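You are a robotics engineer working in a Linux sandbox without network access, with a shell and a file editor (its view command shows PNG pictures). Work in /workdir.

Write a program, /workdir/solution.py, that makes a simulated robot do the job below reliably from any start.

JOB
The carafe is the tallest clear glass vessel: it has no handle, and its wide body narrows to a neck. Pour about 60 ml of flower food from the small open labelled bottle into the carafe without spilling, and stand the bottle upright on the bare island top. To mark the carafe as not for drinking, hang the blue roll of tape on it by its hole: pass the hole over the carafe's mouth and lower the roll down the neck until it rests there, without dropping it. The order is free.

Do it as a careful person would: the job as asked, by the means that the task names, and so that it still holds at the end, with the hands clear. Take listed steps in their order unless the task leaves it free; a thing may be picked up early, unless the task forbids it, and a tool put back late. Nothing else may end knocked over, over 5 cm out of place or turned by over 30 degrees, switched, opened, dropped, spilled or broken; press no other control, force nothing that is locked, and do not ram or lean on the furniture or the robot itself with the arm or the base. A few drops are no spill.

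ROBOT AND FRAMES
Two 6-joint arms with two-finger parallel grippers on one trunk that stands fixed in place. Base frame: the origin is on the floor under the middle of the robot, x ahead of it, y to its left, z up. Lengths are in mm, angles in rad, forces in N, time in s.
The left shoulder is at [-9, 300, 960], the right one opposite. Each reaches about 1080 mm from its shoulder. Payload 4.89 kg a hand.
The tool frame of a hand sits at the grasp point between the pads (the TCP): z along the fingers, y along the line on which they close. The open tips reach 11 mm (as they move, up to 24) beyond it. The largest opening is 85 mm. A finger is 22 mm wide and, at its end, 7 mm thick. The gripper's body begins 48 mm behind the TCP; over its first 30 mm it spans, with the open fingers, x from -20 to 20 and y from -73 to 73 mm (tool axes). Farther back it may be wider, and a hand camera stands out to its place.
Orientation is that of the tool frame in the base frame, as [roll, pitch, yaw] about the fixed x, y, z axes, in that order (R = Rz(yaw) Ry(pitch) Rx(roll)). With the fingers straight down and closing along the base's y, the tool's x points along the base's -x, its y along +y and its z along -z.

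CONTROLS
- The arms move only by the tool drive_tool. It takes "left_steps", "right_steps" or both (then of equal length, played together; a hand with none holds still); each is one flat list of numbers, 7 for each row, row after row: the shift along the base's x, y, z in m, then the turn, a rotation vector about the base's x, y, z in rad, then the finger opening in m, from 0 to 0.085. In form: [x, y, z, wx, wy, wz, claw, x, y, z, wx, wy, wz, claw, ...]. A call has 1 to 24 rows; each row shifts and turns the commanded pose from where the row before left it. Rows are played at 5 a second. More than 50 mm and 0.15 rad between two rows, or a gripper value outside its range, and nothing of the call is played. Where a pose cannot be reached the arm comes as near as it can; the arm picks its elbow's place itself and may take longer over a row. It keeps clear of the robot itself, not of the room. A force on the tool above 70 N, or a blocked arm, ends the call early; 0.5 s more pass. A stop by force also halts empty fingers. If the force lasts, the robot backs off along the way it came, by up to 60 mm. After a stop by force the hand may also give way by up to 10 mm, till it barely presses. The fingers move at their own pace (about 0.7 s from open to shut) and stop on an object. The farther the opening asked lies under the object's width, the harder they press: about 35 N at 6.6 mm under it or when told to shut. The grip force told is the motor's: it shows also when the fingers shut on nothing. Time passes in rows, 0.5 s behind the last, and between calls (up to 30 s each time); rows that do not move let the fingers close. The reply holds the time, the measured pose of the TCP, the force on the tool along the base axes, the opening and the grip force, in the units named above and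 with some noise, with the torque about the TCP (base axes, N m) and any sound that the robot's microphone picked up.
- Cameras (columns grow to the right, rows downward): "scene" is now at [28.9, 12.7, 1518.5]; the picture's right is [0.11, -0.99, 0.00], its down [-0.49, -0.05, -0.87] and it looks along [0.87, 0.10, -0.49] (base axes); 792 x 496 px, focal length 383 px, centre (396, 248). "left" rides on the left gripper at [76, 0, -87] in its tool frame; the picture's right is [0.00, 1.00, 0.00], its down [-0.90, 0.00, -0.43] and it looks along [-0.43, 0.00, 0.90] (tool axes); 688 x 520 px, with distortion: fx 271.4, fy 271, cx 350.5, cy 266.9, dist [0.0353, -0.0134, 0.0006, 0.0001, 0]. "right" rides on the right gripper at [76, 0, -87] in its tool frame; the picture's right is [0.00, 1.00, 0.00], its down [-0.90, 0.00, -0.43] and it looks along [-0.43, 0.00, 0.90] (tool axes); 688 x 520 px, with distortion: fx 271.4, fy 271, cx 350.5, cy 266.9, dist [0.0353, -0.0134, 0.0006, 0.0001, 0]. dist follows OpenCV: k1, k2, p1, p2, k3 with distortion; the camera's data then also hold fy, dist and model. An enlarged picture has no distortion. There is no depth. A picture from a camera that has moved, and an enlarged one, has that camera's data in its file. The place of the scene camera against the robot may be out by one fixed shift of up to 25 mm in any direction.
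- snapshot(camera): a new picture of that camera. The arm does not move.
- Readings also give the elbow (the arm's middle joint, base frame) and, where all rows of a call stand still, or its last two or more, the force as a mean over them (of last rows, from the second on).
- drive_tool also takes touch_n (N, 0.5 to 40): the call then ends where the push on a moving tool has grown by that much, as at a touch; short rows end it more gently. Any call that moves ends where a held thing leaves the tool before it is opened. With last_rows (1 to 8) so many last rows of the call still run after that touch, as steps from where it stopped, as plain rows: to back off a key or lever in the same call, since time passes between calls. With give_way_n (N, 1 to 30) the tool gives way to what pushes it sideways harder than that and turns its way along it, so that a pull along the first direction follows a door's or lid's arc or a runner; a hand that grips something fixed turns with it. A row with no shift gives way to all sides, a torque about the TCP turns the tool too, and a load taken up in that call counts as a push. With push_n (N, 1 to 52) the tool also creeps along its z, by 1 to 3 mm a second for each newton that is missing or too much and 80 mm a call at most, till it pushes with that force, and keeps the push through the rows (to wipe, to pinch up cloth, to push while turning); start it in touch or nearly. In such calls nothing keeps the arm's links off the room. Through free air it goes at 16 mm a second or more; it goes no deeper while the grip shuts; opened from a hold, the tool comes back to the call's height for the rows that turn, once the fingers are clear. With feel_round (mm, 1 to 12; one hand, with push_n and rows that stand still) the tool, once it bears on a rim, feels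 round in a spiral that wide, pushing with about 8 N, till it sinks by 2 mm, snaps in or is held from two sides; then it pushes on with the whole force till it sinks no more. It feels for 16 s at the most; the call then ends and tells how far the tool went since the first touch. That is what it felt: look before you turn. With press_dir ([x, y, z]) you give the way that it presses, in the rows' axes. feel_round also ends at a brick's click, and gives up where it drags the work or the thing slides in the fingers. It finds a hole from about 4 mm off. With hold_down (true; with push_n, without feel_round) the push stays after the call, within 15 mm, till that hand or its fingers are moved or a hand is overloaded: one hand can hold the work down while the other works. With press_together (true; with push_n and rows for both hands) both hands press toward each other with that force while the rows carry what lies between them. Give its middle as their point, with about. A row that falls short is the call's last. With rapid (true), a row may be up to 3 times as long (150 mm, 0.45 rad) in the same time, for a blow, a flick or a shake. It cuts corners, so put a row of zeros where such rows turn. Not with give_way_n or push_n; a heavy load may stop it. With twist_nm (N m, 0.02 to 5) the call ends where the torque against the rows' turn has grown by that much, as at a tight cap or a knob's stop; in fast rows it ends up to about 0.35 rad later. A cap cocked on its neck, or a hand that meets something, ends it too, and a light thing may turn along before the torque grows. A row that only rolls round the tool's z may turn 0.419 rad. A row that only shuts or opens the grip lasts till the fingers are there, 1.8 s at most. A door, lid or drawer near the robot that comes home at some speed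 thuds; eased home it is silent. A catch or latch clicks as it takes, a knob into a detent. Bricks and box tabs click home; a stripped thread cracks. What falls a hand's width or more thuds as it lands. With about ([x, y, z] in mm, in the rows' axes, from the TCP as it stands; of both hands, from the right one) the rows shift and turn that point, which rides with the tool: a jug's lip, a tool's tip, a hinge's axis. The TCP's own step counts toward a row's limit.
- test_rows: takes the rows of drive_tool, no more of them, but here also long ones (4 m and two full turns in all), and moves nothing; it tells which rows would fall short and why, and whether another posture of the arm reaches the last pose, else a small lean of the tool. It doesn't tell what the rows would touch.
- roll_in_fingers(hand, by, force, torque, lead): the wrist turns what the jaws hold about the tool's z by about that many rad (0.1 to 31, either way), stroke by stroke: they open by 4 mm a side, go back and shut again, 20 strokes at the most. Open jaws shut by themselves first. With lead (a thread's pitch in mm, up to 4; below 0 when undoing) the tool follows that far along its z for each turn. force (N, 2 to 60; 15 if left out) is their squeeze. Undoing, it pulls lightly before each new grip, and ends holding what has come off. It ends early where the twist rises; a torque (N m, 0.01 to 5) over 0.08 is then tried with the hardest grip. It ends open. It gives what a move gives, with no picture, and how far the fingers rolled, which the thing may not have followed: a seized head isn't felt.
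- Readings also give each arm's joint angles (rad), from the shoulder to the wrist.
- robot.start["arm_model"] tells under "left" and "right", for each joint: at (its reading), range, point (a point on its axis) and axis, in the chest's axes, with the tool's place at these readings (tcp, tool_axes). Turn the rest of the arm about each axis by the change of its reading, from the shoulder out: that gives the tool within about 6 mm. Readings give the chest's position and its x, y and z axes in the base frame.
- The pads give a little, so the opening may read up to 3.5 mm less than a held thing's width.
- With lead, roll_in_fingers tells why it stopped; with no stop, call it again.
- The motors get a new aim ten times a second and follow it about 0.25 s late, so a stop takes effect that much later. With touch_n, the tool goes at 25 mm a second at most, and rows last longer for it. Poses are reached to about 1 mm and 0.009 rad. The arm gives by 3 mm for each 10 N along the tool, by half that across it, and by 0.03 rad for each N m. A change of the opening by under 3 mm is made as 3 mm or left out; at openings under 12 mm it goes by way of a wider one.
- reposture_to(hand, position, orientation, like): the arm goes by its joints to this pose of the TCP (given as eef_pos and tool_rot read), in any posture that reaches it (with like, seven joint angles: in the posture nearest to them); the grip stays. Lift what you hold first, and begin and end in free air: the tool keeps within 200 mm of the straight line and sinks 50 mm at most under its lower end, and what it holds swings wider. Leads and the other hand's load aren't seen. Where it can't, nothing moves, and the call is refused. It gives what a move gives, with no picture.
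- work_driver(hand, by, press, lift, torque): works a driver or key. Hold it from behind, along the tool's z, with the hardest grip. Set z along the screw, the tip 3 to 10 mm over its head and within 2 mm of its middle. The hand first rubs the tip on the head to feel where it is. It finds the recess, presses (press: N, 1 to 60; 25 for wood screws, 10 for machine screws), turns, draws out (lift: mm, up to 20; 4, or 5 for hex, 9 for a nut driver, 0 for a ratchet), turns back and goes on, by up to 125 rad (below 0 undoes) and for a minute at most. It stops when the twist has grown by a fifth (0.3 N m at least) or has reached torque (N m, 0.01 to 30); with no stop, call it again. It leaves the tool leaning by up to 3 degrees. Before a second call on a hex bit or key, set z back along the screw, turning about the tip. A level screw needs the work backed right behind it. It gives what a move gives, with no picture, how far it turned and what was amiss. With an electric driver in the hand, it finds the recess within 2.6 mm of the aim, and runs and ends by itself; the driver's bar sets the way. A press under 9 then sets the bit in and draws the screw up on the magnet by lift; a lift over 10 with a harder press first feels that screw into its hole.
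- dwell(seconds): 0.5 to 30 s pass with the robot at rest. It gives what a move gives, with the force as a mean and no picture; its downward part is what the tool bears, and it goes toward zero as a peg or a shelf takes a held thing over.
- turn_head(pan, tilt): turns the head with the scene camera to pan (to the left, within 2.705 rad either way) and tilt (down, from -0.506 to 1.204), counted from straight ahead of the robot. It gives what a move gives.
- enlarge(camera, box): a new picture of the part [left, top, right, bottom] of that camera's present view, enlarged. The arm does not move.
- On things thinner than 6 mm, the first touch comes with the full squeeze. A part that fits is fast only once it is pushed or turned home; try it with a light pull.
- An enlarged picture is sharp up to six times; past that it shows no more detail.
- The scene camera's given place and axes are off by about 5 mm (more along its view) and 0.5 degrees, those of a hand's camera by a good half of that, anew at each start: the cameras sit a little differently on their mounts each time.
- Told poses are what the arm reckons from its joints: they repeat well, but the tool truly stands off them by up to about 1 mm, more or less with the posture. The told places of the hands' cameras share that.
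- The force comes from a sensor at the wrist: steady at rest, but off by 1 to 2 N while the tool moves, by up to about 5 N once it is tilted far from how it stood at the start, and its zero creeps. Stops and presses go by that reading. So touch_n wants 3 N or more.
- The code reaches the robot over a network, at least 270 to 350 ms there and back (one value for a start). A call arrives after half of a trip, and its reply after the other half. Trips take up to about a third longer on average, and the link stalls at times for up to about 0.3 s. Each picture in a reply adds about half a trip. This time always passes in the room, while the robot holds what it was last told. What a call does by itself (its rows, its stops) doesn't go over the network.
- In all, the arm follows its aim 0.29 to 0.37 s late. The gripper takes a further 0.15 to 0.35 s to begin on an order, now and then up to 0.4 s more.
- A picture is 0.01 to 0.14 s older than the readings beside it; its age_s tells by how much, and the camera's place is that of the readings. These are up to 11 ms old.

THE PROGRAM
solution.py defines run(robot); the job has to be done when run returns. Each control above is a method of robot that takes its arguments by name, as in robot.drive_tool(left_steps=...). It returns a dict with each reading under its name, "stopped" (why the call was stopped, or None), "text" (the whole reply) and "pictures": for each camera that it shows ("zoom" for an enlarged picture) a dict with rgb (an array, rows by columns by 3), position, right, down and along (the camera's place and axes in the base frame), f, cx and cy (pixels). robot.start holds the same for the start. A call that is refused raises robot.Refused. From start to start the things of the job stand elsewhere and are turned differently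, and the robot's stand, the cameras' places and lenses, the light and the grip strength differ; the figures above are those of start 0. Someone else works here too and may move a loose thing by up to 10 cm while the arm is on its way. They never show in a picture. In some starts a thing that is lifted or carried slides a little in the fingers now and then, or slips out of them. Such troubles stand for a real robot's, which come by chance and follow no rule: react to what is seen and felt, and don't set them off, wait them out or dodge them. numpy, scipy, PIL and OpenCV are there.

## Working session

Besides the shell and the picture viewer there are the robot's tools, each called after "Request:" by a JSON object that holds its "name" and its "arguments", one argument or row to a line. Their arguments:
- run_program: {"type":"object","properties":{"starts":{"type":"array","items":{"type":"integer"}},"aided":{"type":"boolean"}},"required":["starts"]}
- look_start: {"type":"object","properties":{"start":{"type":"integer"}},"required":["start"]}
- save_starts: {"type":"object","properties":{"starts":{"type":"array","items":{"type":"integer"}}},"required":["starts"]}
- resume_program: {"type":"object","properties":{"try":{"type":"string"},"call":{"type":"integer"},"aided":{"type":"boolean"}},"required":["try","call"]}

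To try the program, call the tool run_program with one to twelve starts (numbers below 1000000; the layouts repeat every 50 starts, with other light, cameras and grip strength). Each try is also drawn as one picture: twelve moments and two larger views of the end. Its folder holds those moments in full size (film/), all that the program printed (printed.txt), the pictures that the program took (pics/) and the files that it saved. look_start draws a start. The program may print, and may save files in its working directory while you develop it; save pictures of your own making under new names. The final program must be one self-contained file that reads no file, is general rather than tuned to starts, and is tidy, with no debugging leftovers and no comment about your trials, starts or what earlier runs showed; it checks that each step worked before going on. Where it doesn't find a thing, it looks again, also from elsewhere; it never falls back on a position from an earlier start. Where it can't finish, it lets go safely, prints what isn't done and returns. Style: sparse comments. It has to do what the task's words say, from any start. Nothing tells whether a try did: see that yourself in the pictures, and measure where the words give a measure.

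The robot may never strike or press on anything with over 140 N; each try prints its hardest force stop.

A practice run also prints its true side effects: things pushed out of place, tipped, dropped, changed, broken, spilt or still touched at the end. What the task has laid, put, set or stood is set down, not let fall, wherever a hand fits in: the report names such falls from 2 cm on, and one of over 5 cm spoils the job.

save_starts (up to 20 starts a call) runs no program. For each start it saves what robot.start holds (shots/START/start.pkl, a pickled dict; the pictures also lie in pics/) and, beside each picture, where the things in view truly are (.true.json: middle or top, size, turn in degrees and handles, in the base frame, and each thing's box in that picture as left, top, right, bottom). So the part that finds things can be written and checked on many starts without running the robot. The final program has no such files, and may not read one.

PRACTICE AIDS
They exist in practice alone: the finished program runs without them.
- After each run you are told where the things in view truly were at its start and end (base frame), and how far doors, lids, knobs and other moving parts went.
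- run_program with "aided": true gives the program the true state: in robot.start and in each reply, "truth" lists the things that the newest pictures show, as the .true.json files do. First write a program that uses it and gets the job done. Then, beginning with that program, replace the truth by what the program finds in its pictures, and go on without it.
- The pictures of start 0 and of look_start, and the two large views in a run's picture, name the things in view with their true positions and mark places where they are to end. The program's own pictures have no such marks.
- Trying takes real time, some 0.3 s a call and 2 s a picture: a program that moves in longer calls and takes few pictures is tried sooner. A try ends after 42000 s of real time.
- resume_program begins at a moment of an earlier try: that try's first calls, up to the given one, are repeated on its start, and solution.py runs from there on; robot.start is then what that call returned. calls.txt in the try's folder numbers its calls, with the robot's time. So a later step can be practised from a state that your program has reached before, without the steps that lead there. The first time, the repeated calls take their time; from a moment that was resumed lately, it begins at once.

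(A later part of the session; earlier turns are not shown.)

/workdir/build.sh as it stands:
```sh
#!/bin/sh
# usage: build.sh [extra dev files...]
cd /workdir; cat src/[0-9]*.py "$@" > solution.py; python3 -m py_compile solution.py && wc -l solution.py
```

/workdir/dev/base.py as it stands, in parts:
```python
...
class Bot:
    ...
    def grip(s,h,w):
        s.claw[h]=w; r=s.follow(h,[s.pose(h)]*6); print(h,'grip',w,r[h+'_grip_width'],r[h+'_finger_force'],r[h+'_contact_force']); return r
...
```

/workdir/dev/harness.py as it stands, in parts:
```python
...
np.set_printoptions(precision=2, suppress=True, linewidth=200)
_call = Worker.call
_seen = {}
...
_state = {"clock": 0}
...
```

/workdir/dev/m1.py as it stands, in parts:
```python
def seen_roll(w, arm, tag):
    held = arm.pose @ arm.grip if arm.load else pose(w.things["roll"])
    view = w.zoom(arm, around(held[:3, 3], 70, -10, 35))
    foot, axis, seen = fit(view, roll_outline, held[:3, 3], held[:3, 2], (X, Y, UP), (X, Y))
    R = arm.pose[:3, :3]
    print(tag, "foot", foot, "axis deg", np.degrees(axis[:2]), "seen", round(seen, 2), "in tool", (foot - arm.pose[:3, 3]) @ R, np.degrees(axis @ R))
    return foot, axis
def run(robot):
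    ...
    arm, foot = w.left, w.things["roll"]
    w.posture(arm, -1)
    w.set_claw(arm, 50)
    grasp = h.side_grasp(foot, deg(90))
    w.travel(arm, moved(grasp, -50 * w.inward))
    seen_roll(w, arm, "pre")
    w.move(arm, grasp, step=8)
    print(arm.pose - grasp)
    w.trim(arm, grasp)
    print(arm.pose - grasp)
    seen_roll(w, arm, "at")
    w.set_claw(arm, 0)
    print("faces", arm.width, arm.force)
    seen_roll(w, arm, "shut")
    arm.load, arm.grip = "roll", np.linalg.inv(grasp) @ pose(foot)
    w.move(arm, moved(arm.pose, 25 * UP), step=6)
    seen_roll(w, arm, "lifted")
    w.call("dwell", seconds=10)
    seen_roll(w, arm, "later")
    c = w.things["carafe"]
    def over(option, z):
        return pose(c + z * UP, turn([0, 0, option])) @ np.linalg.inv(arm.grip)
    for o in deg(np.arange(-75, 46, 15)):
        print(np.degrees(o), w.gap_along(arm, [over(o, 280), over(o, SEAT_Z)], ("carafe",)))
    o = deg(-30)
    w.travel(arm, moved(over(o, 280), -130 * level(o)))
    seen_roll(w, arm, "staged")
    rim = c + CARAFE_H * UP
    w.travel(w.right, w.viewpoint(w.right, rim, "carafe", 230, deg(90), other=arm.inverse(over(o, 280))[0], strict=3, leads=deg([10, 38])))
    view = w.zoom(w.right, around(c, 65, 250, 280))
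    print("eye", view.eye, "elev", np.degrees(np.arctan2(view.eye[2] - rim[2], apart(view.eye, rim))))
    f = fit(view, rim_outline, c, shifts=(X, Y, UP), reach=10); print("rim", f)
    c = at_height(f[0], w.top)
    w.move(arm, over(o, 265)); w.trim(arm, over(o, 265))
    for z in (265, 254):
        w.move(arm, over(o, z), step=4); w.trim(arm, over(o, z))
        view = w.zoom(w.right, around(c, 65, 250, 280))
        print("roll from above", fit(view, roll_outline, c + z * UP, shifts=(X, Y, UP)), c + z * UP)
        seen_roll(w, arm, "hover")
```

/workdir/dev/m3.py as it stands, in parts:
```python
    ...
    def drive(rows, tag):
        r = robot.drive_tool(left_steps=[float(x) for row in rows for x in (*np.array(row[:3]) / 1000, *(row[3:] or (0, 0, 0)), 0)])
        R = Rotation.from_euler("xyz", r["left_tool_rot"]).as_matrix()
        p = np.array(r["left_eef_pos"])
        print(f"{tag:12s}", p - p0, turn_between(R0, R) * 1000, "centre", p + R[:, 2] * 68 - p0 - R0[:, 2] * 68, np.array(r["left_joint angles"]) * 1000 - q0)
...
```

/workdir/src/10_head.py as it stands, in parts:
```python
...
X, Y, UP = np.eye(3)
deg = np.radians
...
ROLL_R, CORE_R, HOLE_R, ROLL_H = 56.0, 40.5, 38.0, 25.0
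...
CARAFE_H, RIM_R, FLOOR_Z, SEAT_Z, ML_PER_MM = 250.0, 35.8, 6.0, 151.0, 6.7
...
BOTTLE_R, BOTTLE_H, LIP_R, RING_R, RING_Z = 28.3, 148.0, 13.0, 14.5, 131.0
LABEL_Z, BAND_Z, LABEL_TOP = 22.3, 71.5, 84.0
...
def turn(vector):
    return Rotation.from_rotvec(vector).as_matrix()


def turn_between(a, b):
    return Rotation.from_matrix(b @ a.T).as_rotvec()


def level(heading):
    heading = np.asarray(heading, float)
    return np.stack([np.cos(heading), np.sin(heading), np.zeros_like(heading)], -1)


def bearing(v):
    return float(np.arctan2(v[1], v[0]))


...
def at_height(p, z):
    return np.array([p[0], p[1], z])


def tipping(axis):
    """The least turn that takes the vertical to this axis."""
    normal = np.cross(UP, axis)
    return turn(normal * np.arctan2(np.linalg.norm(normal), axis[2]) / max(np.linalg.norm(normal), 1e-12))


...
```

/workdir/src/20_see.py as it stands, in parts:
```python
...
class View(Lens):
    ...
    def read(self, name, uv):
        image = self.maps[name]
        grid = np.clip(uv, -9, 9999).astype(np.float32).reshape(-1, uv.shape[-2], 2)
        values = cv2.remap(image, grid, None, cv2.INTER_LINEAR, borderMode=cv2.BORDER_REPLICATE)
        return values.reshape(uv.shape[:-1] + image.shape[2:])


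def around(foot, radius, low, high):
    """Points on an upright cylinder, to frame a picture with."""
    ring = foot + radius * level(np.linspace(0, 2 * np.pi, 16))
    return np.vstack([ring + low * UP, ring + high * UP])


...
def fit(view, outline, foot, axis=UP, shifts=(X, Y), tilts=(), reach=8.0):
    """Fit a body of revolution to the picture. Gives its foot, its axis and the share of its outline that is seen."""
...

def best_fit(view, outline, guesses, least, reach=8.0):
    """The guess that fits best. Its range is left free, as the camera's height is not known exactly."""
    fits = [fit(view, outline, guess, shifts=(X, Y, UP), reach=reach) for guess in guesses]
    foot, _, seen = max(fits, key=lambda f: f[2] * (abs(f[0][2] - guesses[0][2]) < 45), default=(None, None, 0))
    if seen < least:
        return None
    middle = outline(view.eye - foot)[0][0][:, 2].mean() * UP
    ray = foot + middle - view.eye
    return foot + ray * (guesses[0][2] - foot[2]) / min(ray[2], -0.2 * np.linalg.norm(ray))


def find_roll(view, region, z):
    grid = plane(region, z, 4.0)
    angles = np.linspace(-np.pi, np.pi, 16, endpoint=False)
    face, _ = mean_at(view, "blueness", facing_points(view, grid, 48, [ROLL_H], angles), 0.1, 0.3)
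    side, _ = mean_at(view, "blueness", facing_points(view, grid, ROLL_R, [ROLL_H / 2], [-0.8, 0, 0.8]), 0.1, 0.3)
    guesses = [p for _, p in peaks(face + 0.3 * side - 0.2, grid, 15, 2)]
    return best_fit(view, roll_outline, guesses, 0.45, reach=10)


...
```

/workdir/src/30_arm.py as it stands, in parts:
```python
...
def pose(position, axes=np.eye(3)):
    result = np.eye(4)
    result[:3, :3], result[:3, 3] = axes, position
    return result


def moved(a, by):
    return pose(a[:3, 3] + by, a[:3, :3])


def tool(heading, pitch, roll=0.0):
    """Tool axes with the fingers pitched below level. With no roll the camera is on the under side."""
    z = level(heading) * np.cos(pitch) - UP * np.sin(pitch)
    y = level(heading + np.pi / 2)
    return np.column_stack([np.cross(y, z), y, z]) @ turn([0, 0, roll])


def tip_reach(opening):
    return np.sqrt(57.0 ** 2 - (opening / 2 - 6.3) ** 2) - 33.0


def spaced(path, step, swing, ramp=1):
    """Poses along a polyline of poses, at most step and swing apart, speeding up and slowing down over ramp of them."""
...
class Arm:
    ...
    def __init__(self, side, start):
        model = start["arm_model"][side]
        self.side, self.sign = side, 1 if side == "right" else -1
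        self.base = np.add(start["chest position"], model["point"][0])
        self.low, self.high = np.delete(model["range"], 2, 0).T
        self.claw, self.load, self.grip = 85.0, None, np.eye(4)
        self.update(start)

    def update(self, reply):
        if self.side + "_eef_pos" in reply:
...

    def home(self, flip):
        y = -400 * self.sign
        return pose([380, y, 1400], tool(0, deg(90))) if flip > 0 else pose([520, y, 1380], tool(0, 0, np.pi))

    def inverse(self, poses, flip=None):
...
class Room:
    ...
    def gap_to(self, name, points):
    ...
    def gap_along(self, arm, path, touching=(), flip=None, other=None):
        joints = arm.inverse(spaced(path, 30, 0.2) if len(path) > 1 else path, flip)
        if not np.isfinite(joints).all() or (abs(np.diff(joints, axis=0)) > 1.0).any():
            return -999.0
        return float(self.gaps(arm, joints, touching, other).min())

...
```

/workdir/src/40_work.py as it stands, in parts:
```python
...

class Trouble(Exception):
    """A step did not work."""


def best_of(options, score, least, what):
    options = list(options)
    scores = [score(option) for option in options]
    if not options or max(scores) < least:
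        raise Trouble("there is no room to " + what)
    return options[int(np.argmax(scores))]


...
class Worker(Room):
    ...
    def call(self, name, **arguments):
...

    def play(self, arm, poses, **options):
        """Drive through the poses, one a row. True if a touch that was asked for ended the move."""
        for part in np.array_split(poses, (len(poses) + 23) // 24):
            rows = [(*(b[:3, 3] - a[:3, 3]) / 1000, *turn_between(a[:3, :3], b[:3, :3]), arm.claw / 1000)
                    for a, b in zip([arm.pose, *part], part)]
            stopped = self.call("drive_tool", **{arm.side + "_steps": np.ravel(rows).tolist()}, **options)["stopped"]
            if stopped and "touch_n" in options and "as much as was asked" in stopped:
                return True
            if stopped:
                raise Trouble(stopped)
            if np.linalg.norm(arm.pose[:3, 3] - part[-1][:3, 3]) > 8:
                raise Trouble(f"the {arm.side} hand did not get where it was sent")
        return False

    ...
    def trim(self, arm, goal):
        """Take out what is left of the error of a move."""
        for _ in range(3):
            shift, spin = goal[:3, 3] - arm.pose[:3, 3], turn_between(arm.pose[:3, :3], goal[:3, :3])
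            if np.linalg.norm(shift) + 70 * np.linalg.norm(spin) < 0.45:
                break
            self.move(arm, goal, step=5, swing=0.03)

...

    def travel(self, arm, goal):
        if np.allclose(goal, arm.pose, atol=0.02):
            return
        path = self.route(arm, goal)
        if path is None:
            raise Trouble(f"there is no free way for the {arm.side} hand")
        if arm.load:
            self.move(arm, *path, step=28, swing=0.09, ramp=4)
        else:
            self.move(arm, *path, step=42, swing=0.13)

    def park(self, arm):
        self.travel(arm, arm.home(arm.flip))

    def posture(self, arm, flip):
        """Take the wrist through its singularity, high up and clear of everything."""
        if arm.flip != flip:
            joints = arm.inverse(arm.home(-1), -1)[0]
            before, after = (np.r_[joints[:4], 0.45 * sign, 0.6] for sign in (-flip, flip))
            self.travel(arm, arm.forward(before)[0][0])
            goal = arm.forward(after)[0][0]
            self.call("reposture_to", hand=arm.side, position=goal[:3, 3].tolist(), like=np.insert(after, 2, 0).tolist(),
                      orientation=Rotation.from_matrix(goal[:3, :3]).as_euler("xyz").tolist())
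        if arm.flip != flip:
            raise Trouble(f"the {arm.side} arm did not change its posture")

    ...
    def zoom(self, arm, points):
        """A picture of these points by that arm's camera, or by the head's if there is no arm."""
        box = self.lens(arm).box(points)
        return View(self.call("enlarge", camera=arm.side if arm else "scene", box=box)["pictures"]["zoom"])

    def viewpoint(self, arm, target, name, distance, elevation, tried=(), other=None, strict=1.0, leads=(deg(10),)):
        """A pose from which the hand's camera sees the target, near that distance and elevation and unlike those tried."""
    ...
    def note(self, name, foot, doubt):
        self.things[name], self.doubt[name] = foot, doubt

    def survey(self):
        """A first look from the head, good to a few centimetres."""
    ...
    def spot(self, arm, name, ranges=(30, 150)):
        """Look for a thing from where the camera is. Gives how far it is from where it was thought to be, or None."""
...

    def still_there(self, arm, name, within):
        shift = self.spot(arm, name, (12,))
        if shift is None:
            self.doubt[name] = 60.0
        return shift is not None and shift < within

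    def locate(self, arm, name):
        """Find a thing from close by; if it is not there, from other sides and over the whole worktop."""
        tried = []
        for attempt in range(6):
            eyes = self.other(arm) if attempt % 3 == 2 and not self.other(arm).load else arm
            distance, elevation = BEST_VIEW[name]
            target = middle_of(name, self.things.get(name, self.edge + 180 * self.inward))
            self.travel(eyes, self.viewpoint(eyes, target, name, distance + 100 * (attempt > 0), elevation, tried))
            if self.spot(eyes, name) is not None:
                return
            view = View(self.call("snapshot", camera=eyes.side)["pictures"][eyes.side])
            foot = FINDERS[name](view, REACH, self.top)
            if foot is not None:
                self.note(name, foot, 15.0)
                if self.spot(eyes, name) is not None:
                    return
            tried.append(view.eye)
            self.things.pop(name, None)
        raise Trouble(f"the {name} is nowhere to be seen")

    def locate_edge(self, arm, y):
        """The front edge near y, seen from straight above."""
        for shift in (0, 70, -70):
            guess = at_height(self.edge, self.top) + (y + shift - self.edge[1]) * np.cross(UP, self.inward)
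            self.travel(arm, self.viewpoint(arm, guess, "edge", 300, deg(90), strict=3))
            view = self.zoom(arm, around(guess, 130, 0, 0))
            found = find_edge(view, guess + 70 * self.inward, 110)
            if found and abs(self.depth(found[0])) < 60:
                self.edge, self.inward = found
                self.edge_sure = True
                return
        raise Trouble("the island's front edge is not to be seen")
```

Request:
{"name": "resume_program", "arguments": {
  "try": "runs/015_start0",
  "call": 61,
  "aided": true
}}

```text
start 0: the program ran to its end; ended at 166 s after 32 calls; force stops 0; side effects: masking tape is still touched; picture: runs/016_start0/film.png
truly, at the start (base frame, mm): bottle of flower food middle [775.0, -363.0, 974.0], turned 138.0 degrees; carafe middle [713.0, -127.0, 1025.0], turned -1.0 degrees; island top top [1060.0, 150.0, 900.0], turned -90.0 degrees; masking tape middle [763.0, 125.0, 912.0], turned 167.0 degrees
truly, at the end (base frame, mm): bottle of flower food middle [775.0, -363.0, 974.0], turned 138.0 degrees; carafe middle [713.0, -127.0, 1025.0], turned -1.0 degrees; island top top [1060.0, 150.0, 900.0], turned -90.0 degrees; masking tape middle [713.0, -127.0, 1168.0], turned 147.0 degrees; stem offcut middle [880.0, -187.0, 903.0], turned 59.0 degrees; rose leaf middle [921.0, -141.0, 901.0], turned -27.0 degrees; rose petal middle [918.0, -284.0, 903.0], turned 19.0 degrees; rose leaf middle [890.0, 136.0, 901.0], turned 76.0 degrees; stem offcut middle [994.0, -183.0, 903.0], turned -38.0 degrees; bud vase middle [1020.0, 20.0, 975.0], turned -90.0 degrees
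truly, parts that move: top left island unit drawer slides from 0 (shut) to 475 (open) mm: 0 at the start, 0 to 0 on the way, 0 at the end; second left island unit drawer slides from 0 (shut) to 475 (open) mm: 0 at the start, 0 to 0 on the way, 0 at the end
-0.4] [0. 0. 0.] centre [ 1.1 -0.1 -0.4] [-2.  2.  0. -2.  0.  2.  0.]
x+0.4        [ 1.1 -0.1 -0.3] [0. 0. 0.] centre [ 1.1 -0.1 -0.3] [-2.  2.  0. -2.  0.  2.  0.]
x+0.4        [ 1.9  0.  -0.6] [0. 0. 0.] centre [ 1.9  0.  -0.6] [-2.  4.  0. -4.  0.  2.  0.]
x+0.4        [ 1.9  0.  -0.6] [0. 0. 0.] centre [ 1.9  0.  -0.6] [-2.  4.  0. -4.  0.  2.  0.]
x-0.4        [ 1.9  0.  -0.6] [0. 0. 0.] centre [ 1.9  0.  -0.6] [-2.  4.  0. -4.  0.  2.  0.]
x-0.4        [ 1.9  0.  -0.5] [0. 0. 0.] centre [ 1.9  0.  -0.5] [-2.  4.  0. -4.  0.  2.  0.]
x-0.4        [1.2 0.  0.2] [0. 0. 0.] centre [1.2 0.  0.2] [-2.  2.  0. -4.  0.  2.  0.]
x-0.4        [1.3 0.1 0. ] [0. 0. 0.] centre [ 1.3  0.1 -0. ] [-2.  2.  0. -4.  0.  2.  0.]
x-0.4        [ 0.4  0.2 -0.5] [0. 0. 0.] centre [ 0.4  0.2 -0.5] [0. 2. 0. 0. 2. 0. 0.]
y+0.5        [ 0.4  0.2 -0.5] [0. 0. 0.] centre [ 0.4  0.2 -0.5] [0. 2. 0. 0. 2. 0. 0.]
y+0.5        [ 0.5  1.1 -0.5] [0. 0. 0.] centre [ 0.5  1.1 -0.5] [-2.  0.  0.  3.  2.  2.  0.]
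y+0.5        [ 0.5  1.1 -0.5] [0. 0. 0.] centre [ 0.5  1.1 -0.5] [-2.  0.  0.  1.  2.  2.  0.]
y+0.5        [0.2 2.2 0.2] [0. 0. 0.] centre [0.2 2.2 0.2] [-4. -3.  0.  3.  2.  3.  0.]
y-0.5        [0.2 2.1 0.1] [0. 0. 0.] centre [0.2 2.1 0.1] [-4. -2.  0.  3.  2.  3.  0.]
y-0.5        [ 0.2  1.  -0.1] [0. 0. 0.] centre [ 0.2  1.  -0.1] [-2.  0.  0.  1.  2.  2.  0.]
y-0.5        [ 0.2  1.  -0.1] [0. 0. 0.] centre [ 0.2  1.  -0.1] [-2.  0.  0.  1.  2.  2.  0.]
y-0.5        [ 0.3 -0.2 -0.4] [0. 0. 0.] centre [ 0.3 -0.2 -0.4] [0. 2. 0. 0. 2. 0. 0.]
up 12        [ 0.4  0.1 11.9] [0. 0. 0.] centre [ 0.4  0.1 11.9] [  0.  -5.   0. -25. -28.   0.   0.]
down 12      [0.5 0.1 0.3] [0. 0. 0.] centre [0.5 0.1 0.3] [-2.  0.  0.  0.  2.  0.  0.]
up 12        [ 0.2  0.3 12. ] [0. 0. 0.] centre [ 0.2  0.3 12. ] [ -2.  -5.   0. -23. -28.   0.   0.]
down 12      [0.2 0.4 0.2] [-0.99 -1.74 -0.01] centre [0.2  0.4  0.34] [-2.  0.  0.  0.  2.  0.  0.]
up 12        [ 0.1  0.7 11.6] [0. 0. 0.] centre [ 0.1  0.7 11.6] [ -2.  -5.   0. -21. -26.   2.   0.]
down 12      [0.1 0.  0.1] [0. 0. 0.] centre [0.1 0.  0.1] [0. 0. 0. 0. 0. 0. 0.]
down 3       [-0.1  0.2 -3.3] [0. 0. 0.] centre [-0.1  0.2 -3.3] [0. 2. 0. 7. 9. 0. 0.]
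down 3       [ 0.   0.  -5.8] [0. 0. 0.] centre [-0.   0.  -5.8] [ 0.  4.  0. 10. 14.  0.  0.]
down 3       [ 0.   0.3 -9.5] [0. 0. 0.] centre [-0.   0.3 -9.5] [ 0.  5.  0. 17. 23.  0.  0.]
zero10       [-0.1  0.3 -9.4] [0. 0. 0.] centre [-0.1  0.3 -9.4] [ 0.  5.  0. 17. 23.  0.  0.]
```

```bash
cd /workdir; python3 - <<'EOF'
s=open('src/40_work.py').read()
a=s.index('    def play('); b=s.index('    def travel(')
s=s[:a]+'''    def drive(self, arm, rows, **options):
        """True if a touch that was asked for ended the call."""
        steps = [float(value) for row in rows for value in (*row, arm.claw / 1000)]
        stopped = self.call("drive_tool", **{arm.side + "_steps": steps}, **options)["stopped"]
        if stopped:
            arm.aim = arm.pose
            if "touch_n" not in options or "as much as was asked" not in stopped:
                raise Trouble(stopped)
        return bool(stopped)

    def play(self, arm, poses, **options):
        """Drive through the poses, one a row. Half of the last miss is made up for, so that none builds up."""
        for part in np.array_split(poses, (len(poses) + 23) // 24):
            spin = turn_between(arm.aim[:3, :3], arm.pose[:3, :3])
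            start = pose((arm.aim[:3, 3] + arm.pose[:3, 3]) / 2, turn(spin / 2) @ arm.aim[:3, :3])
            rows = [(*(b[:3, 3] - a[:3, 3]) / 1000, *turn_between(a[:3, :3], b[:3, :3])) for a, b in zip([start, *part], part)]
            arm.aim = part[-1]
            if self.drive(arm, rows, **options):
                return True
            if np.linalg.norm(arm.pose[:3, 3] - arm.aim[:3, 3]) > 8:
                arm.aim = arm.pose
                raise Trouble(f"the {arm.side} hand did not get where it was sent")
        return False

    def move(self, arm, *path, step=25.0, swing=0.1, ramp=2, **options):
        return self.play(arm, spaced([arm.aim, *path], step, swing, ramp)[1:], **options)

    def set_claw(self, arm, opening):
        if opening != arm.claw:
            arm.claw = opening
            self.drive(arm, np.zeros((2, 6)))

'''+s[b:]
s=s.replace('''.as_euler("xyz").tolist())
        if arm.flip''','''.as_euler("xyz").tolist())
            arm.aim = arm.pose
        if arm.flip''')
open('src/40_work.py','w').write(s)
s=open('src/30_arm.py').read()
s=s.replace("        self.update(start)\n","        self.update(start)\n        self.aim = self.pose\n")
open('src/30_arm.py','w').write(s)
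s=open('dev/m1.py').read()
s=s.replace("    w.trim(arm, grasp)\n","    w.move(arm, grasp)\n").replace('''    w.call("dwell", seconds=10)
    seen_roll(w, arm, "later")
''','')
s=s[:s.index("    w.move(arm, over(o, 265))")]+'''    w.move(arm, over(o, 265))
    def above(tag):
        held = (arm.pose @ arm.grip)[:3, 3]
        view = w.zoom(w.right, around(c, 65, 250, 280))
        foot = fit(view, roll_outline, held, shifts=(X, Y, UP))[0]
        print(tag, "offset", foot - c, "kin", held - c, "rim", fit(view, rim_outline, f[0], shifts=(X, Y), reach=2)[0] - f[0], "F", arm.force, _state["left_torque"])
        return foot
    w.move(arm, over(o, 254), step=4)
    base = moved(arm.pose, at_height(c - above("hover"), 0))
    for off in (0 * X, 1.5 * level(o), -1.5 * level(o), 1.5 * level(o + 1.57), 2.5 * level(o), -2.5 * level(o), 2.5 * level(o + 1.57), -4 * level(o)):
        print("== offset", off)
        w.move(arm, moved(base, off), step=2); w.move(arm, moved(base, off), step=2)
        above("before")
        t = w.move(arm, moved(base, off - 12 * UP), step=1, ramp=1, touch_n=3)
        above(f"down {t}")
        seen_roll(w, arm, "down")
        w.move(arm, moved(base, off), step=2)
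'''
open('dev/m1.py','w').write(s)
EOF
./build.sh dev/harness.py dev/m1.py
```

```text
991 solution.py
```

Request:
{"name": "run_program", "arguments": {
  "starts": [0],
  "aided": true
}}

```text
start 0: the program ran to its end; ended at 188 s after 108 calls; force stops 0; side effects: none; picture: runs/017_start0/film.png
truly, at the start (base frame, mm): bottle of flower food middle [775.0, -363.0, 974.0], turned 138.0 degrees; carafe middle [713.0, -127.0, 1025.0], turned -1.0 degrees; island top top [1060.0, 150.0, 900.0], turned -90.0 degrees; masking tape middle [763.0, 125.0, 912.0], turned 167.0 degrees
truly, at the end (base frame, mm): bottle of flower food middle [775.0, -363.0, 974.0], turned 138.0 degrees; carafe middle [713.0, -127.0, 1025.0], turned -1.0 degrees; island top top [1060.0, 150.0, 900.0], turned -90.0 degrees; masking tape middle [692.0, 114.0, 912.0], turned 175.0 degrees; stem offcut middle [880.0, -187.0, 903.0], turned 59.0 degrees; rose leaf middle [921.0, -141.0, 901.0], turned -27.0 degrees; rose petal middle [918.0, -284.0, 903.0], turned 19.0 degrees; rose leaf middle [890.0, 136.0, 901.0], turned 76.0 degrees; stem offcut middle [994.0, -183.0, 903.0], turned -38.0 degrees
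truly, parts that move: top left island unit drawer slides from 0 (shut) to 475 (open) mm: 0 at the start, 0 to 0 on the way, 0 at the end; kitchen scale tare button slides from 0 (shut) to 2 (open) mm: -0 at the start, -0 to -0 on the way, -0 at the end; second left island unit drawer slides from 0 (shut) to 475 (open) mm: 0 at the start, 0 to 0 on the way, 0 at the end
1.6   -7.5  229.46] kin [  2.41  -7.11 253.99] rim [ 0.   -0.03  0.  ] F [ 9.5 -0.2  0.5] [0.01, 0.15, -0.59]
  [78] picture enlarge right t 140.1
down False offset [  1.14  -7.09 227.54] kin [  2.41  -6.81 242.89] rim [-0.02 -0.    0.  ] F [ 9.6 -0.2  0.8] [0.02, 0.2, -0.59]
  [79] picture enlarge left t 140.1
down foot [ 685.5  -104.57 1138.15] axis deg [ 1.61 -3.3 ] seen 0.25 in tool [ 10.3  -17.69  28.71] [-1.89 57.17  3.26]
== offset [ 2.17 -1.25  0.  ]
  [83] picture enlarge right t 146.8
before offset [  1.49  -7.19 228.93] kin [  3.21 -10.01 254.99] rim [ 0.01 -0.01  0.  ] F [ 9.6 -0.5  0.7] [0.02, 0.19, -0.56]
  [85] picture enlarge right t 151.0
down False offset [  1.36  -7.27 228.24] kin [  3.61  -9.51 242.69] rim [ 0.02 -0.02  0.  ] F [10.  -0.1  1. ] [0.04, 0.22, -0.62]
  [86] picture enlarge left t 151.0
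down foot [ 687.15 -107.75 1141.14] axis deg [ 0.31 -0.11] seen 0.26 in tool [ 10.11 -14.5   29.34] [ 0.23 57.29  0.54]
== offset [-2.17  1.25 -0.  ]
  [90] picture enlarge right t 158.0
before offset [  0.33  -6.62 223.86] kin [ -0.29  -6.71 253.69] rim [ 0.01 -0.    0.  ] F [ 9.9 -0.5  0.9] [0.03, 0.2, -0.56]
  [92] picture enlarge right t 162.1
down False offset [ -0.61  -5.84 219.81] kin [ -0.39  -7.51 242.19] rim [-0.01 -0.01  0.  ] F [10.3  0.   0.9] [0.03, 0.2, -0.64]
  [93] picture enlarge left t 162.1
down foot [ 713.99 -127.34 1139.35] axis deg [-5.43  3.22] seen 0.2 in tool [  6.77 -15.92  66.83] [ 0.26 56.97 -6.1 ]
== offset [1.25 2.16 0.  ]
  [97] picture enlarge right t 168.9
before offset [  1.66  -7.54 229.59] kin [  2.51  -6.51 254.79] rim [ 0.   -0.02  0.  ] F [ 9.5 -0.1  0.2] [-0.01, 0.12, -0.59]
  [99] picture enlarge right t 173.0
down False offset [  1.43  -7.25 228.72] kin [  2.51  -6.01 242.09] rim [-0.01 -0.03  0.  ] F [9.9 0.4 0.7] [0.03, 0.18, -0.67]
  [100] picture enlarge left t 173.0
down foot [ 685.37 -103.67 1138.06] axis deg [ 2.37 -2.05] seen 0.24 in tool [ 10.27 -16.98  28.46] [-0.42 57.2   3.29]
== offset [-3.46  2.   -0.  ]
  [104] picture enlarge right t 180.0
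before offset [ -6.76  -4.17 235.1 ] kin [ -1.89  -5.81 253.99] rim [ 0.01 -0.02  0.  ] F [10.1 -0.4  0.8] [0.03, 0.19, -0.6]
  [106] picture enlarge right t 184.1
down False offset [ -3.25  -3.04 208.6 ] kin [ -1.59  -6.81 242.49] rim [-0.01 -0.03  0.  ] F [ 9.7 -0.2  1. ] [0.04, 0.22, -0.57]
  [107] picture enlarge left t 184.1
down foot [ 680.56 -104.48 1138.24] axis deg [ 2.95 -1.53] seen 0.26 in tool [  9.91 -17.2   27.85] [ 0.32 57.19  3.54]
```

```bash
cd /workdir; grep -v "picture" runs/017_start0/printed.txt | sed -n '22,200p' | cut -c1-200
```

```text
laid True [-0.3  0.2 -0.1] [-0.6  0.1  0.3]
      truth masking tape [623.0, 140.0, 912.0] 0 t 57.1
   note roll [621.74 140.1  900.06] 2.0
edge [600.   139.03 900.  ] [ 1. -0.  0.]
      truth masking tape [692.0, 114.0, 912.0] 0 t 75.7
pre foot [678.94 106.21 899.75] axis deg [ 0.96 -1.77] seen 0.61 in tool [-33.66 -13.61 175.35] [-2.06 57.25  0.89]
[[ 0.    0.   -0.   -0.48]
 [-0.    0.   -0.    0.1 ]
 [-0.   -0.   -0.   -0.46]
 [ 0.    0.    0.    0.  ]]
[[ 0.    0.   -0.   -0.68]
 [-0.   -0.01 -0.    0.1 ]
 [ 0.   -0.   -0.   -0.36]
 [ 0.    0.    0.    0.  ]]
at foot [637.74 127.49 922.13] axis deg [-14.29  11.13] seen 0.28 in tool [-12.51   9.68  84.34] [ 11.38  54.27 -14.43]
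faces 0.0 [ 9.1  0.2 -0.9]
shut foot [645.89 125.3  905.52] axis deg [-0.25  1.03] seen 0.37 in tool [-14.87  -7.3   92.53] [ 1.32 57.28 -0.38]
lifted foot [624.66 129.42 927.51] axis deg [-10.45   7.77] seen 0.13 in tool [-10.7   -9.84  71.13] [  8.03  55.71 -10.7 ]
-75.0 59.5032558234689
-59.99999999999999 88.03045201924209
-45.0 92.02907452073592
-29.999999999999996 96.91293395883966
-14.999999999999998 101.47837595833818
0.0 95.14467310950127
14.999999999999998 54.04963495606229
29.999999999999996 -999.0
45.0 -999.0
staged foot [ 571.24  -34.52 1176.38] axis deg [ 2.18 -2.76] seen 0.24 in tool [ 10.47 -16.65  30.68] [-1.37 57.2   2.97]
eye [ 709.6 -125.5 1380.1] elev 89.67692284995843
rim (array([ 711.7 , -126.11,  898.07]), array([0., 0., 1.]), 0.9888888597488403)
hover offset [ -1.46   8.12 235.83] kin [  0.01  -0.11 254.19] rim [ 0.01 -0.01  0.  ] F [ 9.8 -0.7  0.7] [0.03, 0.19, -0.54]
== offset [0. 0. 0.]
before offset [  0.71  -6.9  225.62] kin [  2.01  -8.81 254.19] rim [ 0.01 -0.02  0.  ] F [9.5 0.  0.6] [0.0, 0.17, -0.6]
down False offset [  1.45  -7.31 228.83] kin [  0.91  -7.91 242.79] rim [-0.02 -0.01  0.  ] F [ 9.9 -0.3  0.9] [0.04, 0.21, -0.6]
down foot [ 682.65 -105.14 1142.34] axis deg [0.26 1.23] seen 0.3 in tool [ 10.1  -13.4   27.28] [ 1.37 57.28 -0.17]
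== offset [ 1.3  -0.75  0.  ]
before offset [  1.44  -7.2  228.69] kin [  2.91  -8.51 254.29] rim [ 0.01 -0.03  0.  ] F [ 9.5 -0.2  0. ] [-0.03, 0.1, -0.58]
down False offset [  1.54  -7.29 229.19] kin [  2.81  -9.31 242.49] rim [-0.01 -0.01  0.  ] F [ 9.5 -0.4  1. ] [0.04, 0.22, -0.54]
down foot [ 685.3  -107.28 1141.78] axis deg [0.12 0.54] seen 0.24 in tool [  9.83 -13.66  28.31] [ 0.7  57.29  0.05]
== offset [-1.3   0.75 -0.  ]
before offset [  0.59  -6.69 225.18] kin [ -0.19  -7.11 254.89] rim [-0.02 -0.01  0.  ] F [ 9.9 -0.3  0.1] [-0.02, 0.1, -0.6]
down False offset [  0.34  -6.58 223.93] kin [  0.11  -7.11 242.49] rim [-0.03 -0.01  0.  ] F [ 9.7 -0.6  1.4] [0.07, 0.25, -0.54]
down foot [ 683.81 -105.67 1140.14] axis deg [ 1.39 -0.47] seen 0.24 in tool [  9.92 -15.31  29.64] [ 0.45 57.27  1.66]
== offset [0.75 1.3  0.  ]
before offset [  1.6   -7.5  229.46] kin [  2.41  -7.11 253.99] rim [ 0.   -0.03  0.  ] F [ 9.5 -0.2  0.5] [0.01, 0.15, -0.59]
down False offset [  1.14  -7.09 227.54] kin [  2.41  -6.81 242.89] rim [-0.02 -0.    0.  ] F [ 9.6 -0.2  0.8] [0.02, 0.2, -0.59]
down foot [ 685.5  -104.57 1138.15] axis deg [ 1.61 -3.3 ] seen 0.25 in tool [ 10.3  -17.69  28.71] [-1.89 57.17  3.26]
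== offset [ 2.17 -1.25  0.  ]
before offset [  1.49  -7.19 228.93] kin [  3.21 -10.01 254.99] rim [ 0.01 -0.01  0.  ] F [ 9.6 -0.5  0.7] [0.02, 0.19, -0.56]
down False offset [  1.36  -7.27 228.24] kin [  3.61  -9.51 242.69] rim [ 0.02 -0.02  0.  ] F [10.  -0.1  1. ] [0.04, 0.22, -0.62]
down foot [ 687.15 -107.75 1141.14] axis deg [ 0.31 -0.11] seen 0.26 in tool [ 10.11 -14.5   29.34] [ 0.23 57.29  0.54]
== offset [-2.17  1.25 -0.  ]
before offset [  0.33  -6.62 223.86] kin [ -0.29  -6.71 253.69] rim [ 0.01 -0.    0.  ] F [ 9.9 -0.5  0.9] [0.03, 0.2, -0.56]
down False offset [ -0.61  -5.84 219.81] kin [ -0.39  -7.51 242.19] rim [-0.01 -0.01  0.  ] F [10.3  0.   0.9] [0.03, 0.2, -0.64]
down foot [ 713.99 -127.34 1139.35] axis deg [-5.43  3.22] seen 0.2 in tool [  6.77 -15.92  66.83] [ 0.26 56.97 -6.1 ]
== offset [1.25 2.16 0.  ]
before offset [  1.66  -7.54 229.59] kin [  2.51  -6.51 254.79] rim [ 0.   -0.02  0.  ] F [ 9.5 -0.1  0.2] [-0.01, 0.12, -0.59]
down False offset [  1.43  -7.25 228.72] kin [  2.51  -6.01 242.09] rim [-0.01 -0.03  0.  ] F [9.9 0.4 0.7] [0.03, 0.18, -0.67]
down foot [ 685.37 -103.67 1138.06] axis deg [ 2.37 -2.05] seen 0.24 in tool [ 10.27 -16.98  28.46] [-0.42 57.2   3.29]
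== offset [-3.46  2.   -0.  ]
before offset [ -6.76  -4.17 235.1 ] kin [ -1.89  -5.81 253.99] rim [ 0.01 -0.02  0.  ] F [10.1 -0.4  0.8] [0.03, 0.19, -0.6]
down False offset [ -3.25  -3.04 208.6 ] kin [ -1.59  -6.81 242.49] rim [-0.01 -0.03  0.  ] F [ 9.7 -0.2  1. ] [0.04, 0.22, -0.57]
down foot [ 680.56 -104.48 1138.24] axis deg [ 2.95 -1.53] seen 0.26 in tool [  9.91 -17.2   27.85] [ 0.32 57.19  3.54]
```

```bash
cd /workdir; python3 - <<'EOF'
s=open('src/20_see.py').read()
a=s.index('def best_fit('); b=s.index('def find_roll(')
s=s[:a]+'''def set_at(view, foot, z, mark):
    """Slide a fitted thing along the line of sight to its mark, till its foot is at the height known for it."""
    ray = foot + mark * UP - view.eye
    return foot + ray * (z - foot[2]) / min(ray[2], -0.2 * np.linalg.norm(ray))


def best_fit(view, outline, guesses, least, reach=8.0):
    """The guess that fits best. Its range is left free, as the camera's height is not known exactly."""
    fits = [fit(view, outline, guess, shifts=(X, Y, UP), reach=reach) for guess in guesses]
    foot, _, seen = max(fits, key=lambda f: f[2] * (abs(f[0][2] - guesses[0][2]) < 45), default=(None, None, 0))
    if seen < least:
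        return None
    return set_at(view, foot, guesses[0][2], outline(view.eye - foot)[0][0][:, 2].mean())


'''+s[b:]
open('src/20_see.py','w').write(s)

s=open('src/40_work.py').read()
s=s.replace('''    def locate_edge(''','''    def load_as_seen(self, arm):
        """The load's pose in the tool, as the hand's own camera sees it."""
        held, (outline, radius, height) = arm.pose @ arm.grip, IN_HAND[arm.load]
        view = self.zoom(arm, around(0 * UP, radius + 14, -10, height + 10) @ held[:3, :3].T + held[:3, 3])
        fits = (fit(view, outline, held[:3, 3], held[:3, 2], (X, Y, UP), held[:3, :2].T, reach) for reach in (6, 14))
        foot, axis, seen = max(fits, key=lambda f: f[2])
        print("   in hand", arm.load, round(seen, 2), (foot - arm.pose[:3, 3]) @ arm.pose[:3, :3], np.degrees(axis @ arm.pose[:3, :3]), arm.width)
        if seen < 0.45:
            raise Trouble(f"the {arm.load} is not seen in the hand")
        return np.linalg.inv(arm.pose) @ pose(foot, held[:3, :3] @ tipping(axis @ held[:3, :3]))

    def hold(self, arm, name, grip):
        """Book a fresh grip. How its picture differs from it is the camera's error."""
        arm.load, arm.grip = name, grip
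        arm.bias = grip @ np.linalg.inv(self.load_as_seen(arm))

    def check_load(self, arm):
        """Look how the load sits now. Gives how far it has slid since the last look."""
        if arm.width < 8:
            name, arm.load = arm.load, None
            self.things.pop(name, None)
            raise Trouble(f"the {name} slipped out of the hand")
        old, arm.grip = arm.grip, arm.bias @ self.load_as_seen(arm)
        return float(np.linalg.norm(arm.grip[:3, 3] - old[:3, 3]) + 56 * np.linalg.norm(arm.grip[:3, 2] - old[:3, 2]))

    def locate_edge(''')
s=s.replace('''

class Trouble''','''
IN_HAND = {"bottle": (label_outline, BOTTLE_R, LABEL_TOP), "roll": (roll_outline, ROLL_R, ROLL_H)}


class Trouble''',1)
open('src/40_work.py','w').write(s)
s=open('src/30_arm.py').read()
s=s.replace("self.claw, self.load, self.grip = 85.0, None, np.eye(4)","self.claw, self.load, self.grip, self.bias = 85.0, None, np.eye(4), np.eye(4)")
s=s.replace('''    def home(self''','''    def carrying(self, foot, heading):
        """The tool pose that puts the load upright at this place, with the fingers pointing that way."""
        axes = tipping(self.grip[:3, 2] @ self.pose[:3, :3].T).T @ self.pose[:3, :3]
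        axes = turn([0, 0, heading - bearing(axes[:, 2] if axes[2, 2] > -0.9 else -axes[:, 0])]) @ axes
        return pose(foot - axes @ self.grip[:3, 3], axes)

    def home(self''')
open('src/30_arm.py','w').write(s)
s=open('dev/harness.py').read()
s=s.replace('_call = Worker.call','''import builtins
def print(*a, **k):
    with open("log.txt", "a") as f:
        builtins.print(*a, file=f)
_call = Worker.call''')
open('dev/harness.py','w').write(s)
EOF
cat > src/50_roll.py <<'EOF'
# ---------------------------------------------------------------- the roll of tape

WALL, INSIDE_EDGE, TIP_RADIUS = ROLL_R - HOLE_R + 1.3, 22.0, 44.0


class Hanging:
    """The hole barely passes the carafe's mouth, so no finger may be in it.

    The roll is first laid over the island's front edge by its wall, and then taken by its two faces.
    """

    def __init__(self, worker):
        self.w, self.arm = worker, worker.left

    def ledge(self):
        """A free place on the front edge, near the roll."""
        w, foot = self.w, self.w.things["roll"]
        along = np.cross(UP, w.inward)
        first = at_height(w.edge, w.top) + INSIDE_EDGE * w.inward - w.edge[1] * along

        def score(spot):
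            free = min((w.gap_to(name, spot + 12 * UP) for name in ("carafe", "bottle") if name in w.things), default=999)
            return min(free - ROLL_R, 90) - 0.1 * abs(spot[1] - foot[1])
        return best_of((first + y * along for y in np.arange(140, 440, 20)), score, 0, "lay the roll on the edge")

    def take_by_wall(self):
        w, arm = self.w, self.arm
        w.set_claw(arm, 46)
        height, radius = tip_reach(WALL) + 3, ROLL_R - WALL / 2

        def grasp(option, over):
            axes = tool(option[0], deg(90))
            return pose(w.things["roll"] + (height + over) * UP - option[1] * radius * axes[:, 1], axes)

        def score(option):
            gap = w.gap_along(arm, [grasp(option, 70), grasp(option, 0)], ("roll", "island"))
            return min(gap, 50) - 6 * abs(option[0] - option[1] * np.pi / 2)
        option = best_of(itertools.product(deg(np.arange(-120, 121, 20)), (1, -1)), score, -10, "take the roll")
        w.travel(arm, grasp(option, 60))
        w.confirm(arm, "roll", 12)
        w.move(arm, grasp(option, 28), step=10, touch_n=6)
        w.confirm(arm, "roll", 8)
        w.move(arm, grasp(option, 5), step=5, touch_n=4)
        touched = w.move(arm, grasp(option, -14), step=2, ramp=1, touch_n=4)
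        top = arm.pose[2, 3] - tip_reach(arm.width)
        print("touch", touched, top)
        if not touched or abs(top - w.top) > 12:
            raise Trouble("the fingers did not come down beside the roll's wall")
        w.top, w.things = top, {name: at_height(foot, top) for name, foot in w.things.items()}
        w.move(arm, grasp(option, 0), step=5)
        w.set_claw(arm, 0)
        if abs(arm.width - WALL) > 5:
            raise Trouble("the fingers missed the roll's wall")
        w.hold(arm, "roll", pose([0, option[1] * radius, arm.pose[2, 3] - top], np.diag([1, -1, -1])))
        w.move(arm, moved(arm.aim, 30 * UP), step=8)

    def lay_down(self, spot, heading):
        w, arm = self.w, self.arm
        w.travel(arm, arm.carrying(spot + 30 * UP, heading))
        w.check_load(arm)
        w.move(arm, arm.carrying(spot + 4 * UP, heading), step=6, touch_n=4)
        if not w.move(arm, arm.carrying(spot - 4 * UP, heading), step=1.5, ramp=1, touch_n=3):
            print("no touch")
        w.check_load(arm)
        w.note("roll", at_height((arm.pose @ arm.grip)[:3, 3], w.top), 2.0)
        arm.load = None
        w.set_claw(arm, 44)

    def lay_on_edge(self):
        w, arm = self.w, self.arm
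        w.posture(arm, 1)
        w.locate(arm, "roll")
        if not w.edge_sure:
            w.locate_edge(arm, self.ledge()[1])
        self.take_by_wall()
        self.lay_down(self.ledge(), bearing(w.inward) + np.sign(arm.grip[1, 3]) * np.pi / 2)
        w.move(arm, moved(arm.aim, 55 * UP))

    def take_by_faces(self):
        w, arm, foot = self.w, self.arm, self.w.things["roll"]
        w.posture(arm, -1)
        w.set_claw(arm, 50)
        reach = TIP_RADIUS + tip_reach(ROLL_H)
        grasp = pose(foot + (ROLL_H / 2 + 0.5) * UP - reach * w.inward, tool(bearing(w.inward), 0, deg(90)))
        w.travel(arm, moved(grasp, -60 * w.inward))
        for short in (25, 0):
            view = w.zoom(arm, around(foot, 70, -10, 35))
            seen_at, _, seen = fit(view, roll_outline, foot, shifts=(X, Y, UP))
            print("   on the edge", seen_at - foot, seen)
            if seen < 0.6 or np.linalg.norm(seen_at - foot) > 9:
                w.doubt["roll"] = 60.0
                raise Trouble("the roll no longer lies where it was put")
            w.move(arm, moved(grasp, -short * w.inward), step=10)
        w.set_claw(arm, 0)
        if abs(arm.width - ROLL_H) > 4:
            raise Trouble("the fingers missed the roll's faces")
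        across = (foot - arm.pose[:3, 3]) @ arm.pose[:3, :3]
        w.hold(arm, "roll", pose([across[0], -ROLL_H / 2, across[2]], turn([-np.pi / 2, 0, 0])))
        w.move(arm, moved(arm.aim, 25 * UP), step=6)
        w.check_load(arm)


EOF
python3 - <<'EOF'
s=open('/workdir/src/40_work.py').read()
a=s.index('    def still_there('); b=s.index('    def locate(')
s=s[:a]+'''    def confirm(self, arm, name, within):
        """A last look before closing in."""
        shift = self.spot(arm, name, (12,))
        if shift is None:
            self.doubt[name] = 60.0
        if shift is None or shift > within:
            raise Trouble(f"the {name} is not where it was")

'''+s[b:]
open('/workdir/src/40_work.py','w').write(s)
EOF
cat > dev/m1.py <<'EOF'
def run(robot):
    w = Worker(robot)
    w.survey(); print("edge", w.edge, w.inward)
    w.locate(w.right, "bottle"); w.locate(w.right, "carafe"); w.park(w.right)
    h = Hanging(w); arm = w.left
    for _ in range(3):
        try:
            h.lay_on_edge(); print("edge", w.edge, w.inward)
            h.take_by_faces(); break
        except Trouble as t:
            print("TROUBLE", t); w.set_claw(arm, 46); w.move(arm, moved(arm.aim, -60 * arm.pose[:3, 2]))
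    c = w.things["carafe"]
    o = deg(-30)
    w.travel(arm, arm.carrying(c + 280 * UP - 130 * level(o), o))
    w.check_load(arm)
    rim = c + CARAFE_H * UP
    w.travel(w.right, w.viewpoint(w.right, rim, "carafe", 230, deg(90), other=arm.inverse(arm.carrying(c + 280 * UP, o))[0], strict=3, leads=deg([10, 38])))
    view = w.zoom(w.right, around(c, 65, 250, 280))
    f = fit(view, rim_outline, c, shifts=(X, Y, UP), reach=10); print("rim", f)
    c = set_at(view, f[0], w.top, CARAFE_H)
    w.move(arm, arm.carrying(c + 265 * UP, o))
    def above(tag):
        held = (arm.pose @ arm.grip)[:3, 3]
        view = w.zoom(w.right, around(c, 65, 250, 280))
        foot = set_at(view, fit(view, roll_outline, held, shifts=(X, Y, UP))[0], held[2], ROLL_H)
        print(tag, "offset", foot - c, "kin", held - c, "rim", fit(view, rim_outline, f[0], shifts=(X, Y), reach=2)[0] - f[0], "F", arm.force, _state["left_torque"])
        return foot
    w.move(arm, arm.carrying(c + 254 * UP, o), step=4)
    base = moved(arm.pose, at_height(c - above("hover"), 0))
    for off in (0 * X, 1.5 * level(o), -1.5 * level(o), 1.5 * level(o + 1.57), 2.5 * level(o), -2.5 * level(o), 2.5 * level(o + 1.57), -4 * level(o)):
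        print("== offset", off)
        w.move(arm, moved(base, off), step=2); w.move(arm, moved(base, off), step=2)
        above("before")
        t = w.move(arm, moved(base, off - 12 * UP), step=1, ramp=1, touch_n=3)
        above(f"down {t}")
        w.load_as_seen(arm)
        w.move(arm, moved(base, off), step=2)
EOF
./build.sh dev/harness.py dev/m1.py
```

```text
1000 solution.py
```

Request:
{"name": "run_program", "arguments": {
  "starts": [0],
  "aided": true
}}

```text
start 0: the program ran to its end; ended at 173 s after 108 calls; force stops 0; side effects: masking tape is still touched; picture: runs/018_start0/film.png
truly, at the start (base frame, mm): bottle of flower food middle [775.0, -363.0, 974.0], turned 138.0 degrees; carafe middle [713.0, -127.0, 1025.0], turned -1.0 degrees; island top top [1060.0, 150.0, 900.0], turned -90.0 degrees; masking tape middle [763.0, 125.0, 912.0], turned 167.0 degrees
truly, at the end (base frame, mm): bottle of flower food middle [775.0, -363.0, 974.0], turned 138.0 degrees; carafe middle [713.0, -127.0, 1025.0], turned -1.0 degrees; island top top [1060.0, 150.0, 900.0], turned -90.0 degrees; masking tape middle [709.0, -126.0, 1166.0], turned 147.0 degrees; stem offcut middle [880.0, -187.0, 903.0], turned 59.0 degrees; rose leaf middle [921.0, -141.0, 901.0], turned -27.0 degrees; rose petal middle [918.0, -284.0, 903.0], turned 19.0 degrees; rose leaf middle [890.0, 136.0, 901.0], turned 76.0 degrees; stem offcut middle [994.0, -183.0, 903.0], turned -38.0 degrees; bud vase middle [1020.0, 20.0, 975.0], turned -90.0 degrees
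truly, parts that move: top left island unit drawer slides from 0 (shut) to 475 (open) mm: 0 at the start, 0 to 0 on the way, 0 at the end; kitchen scale tare button slides from 0 (shut) to 2 (open) mm: -0 at the start, -0 to -0 on the way, -0 at the end; second left island unit drawer slides from 0 (shut) to 475 (open) mm: 0 at the start, 0 to 0 on the way, 0 at the end
```

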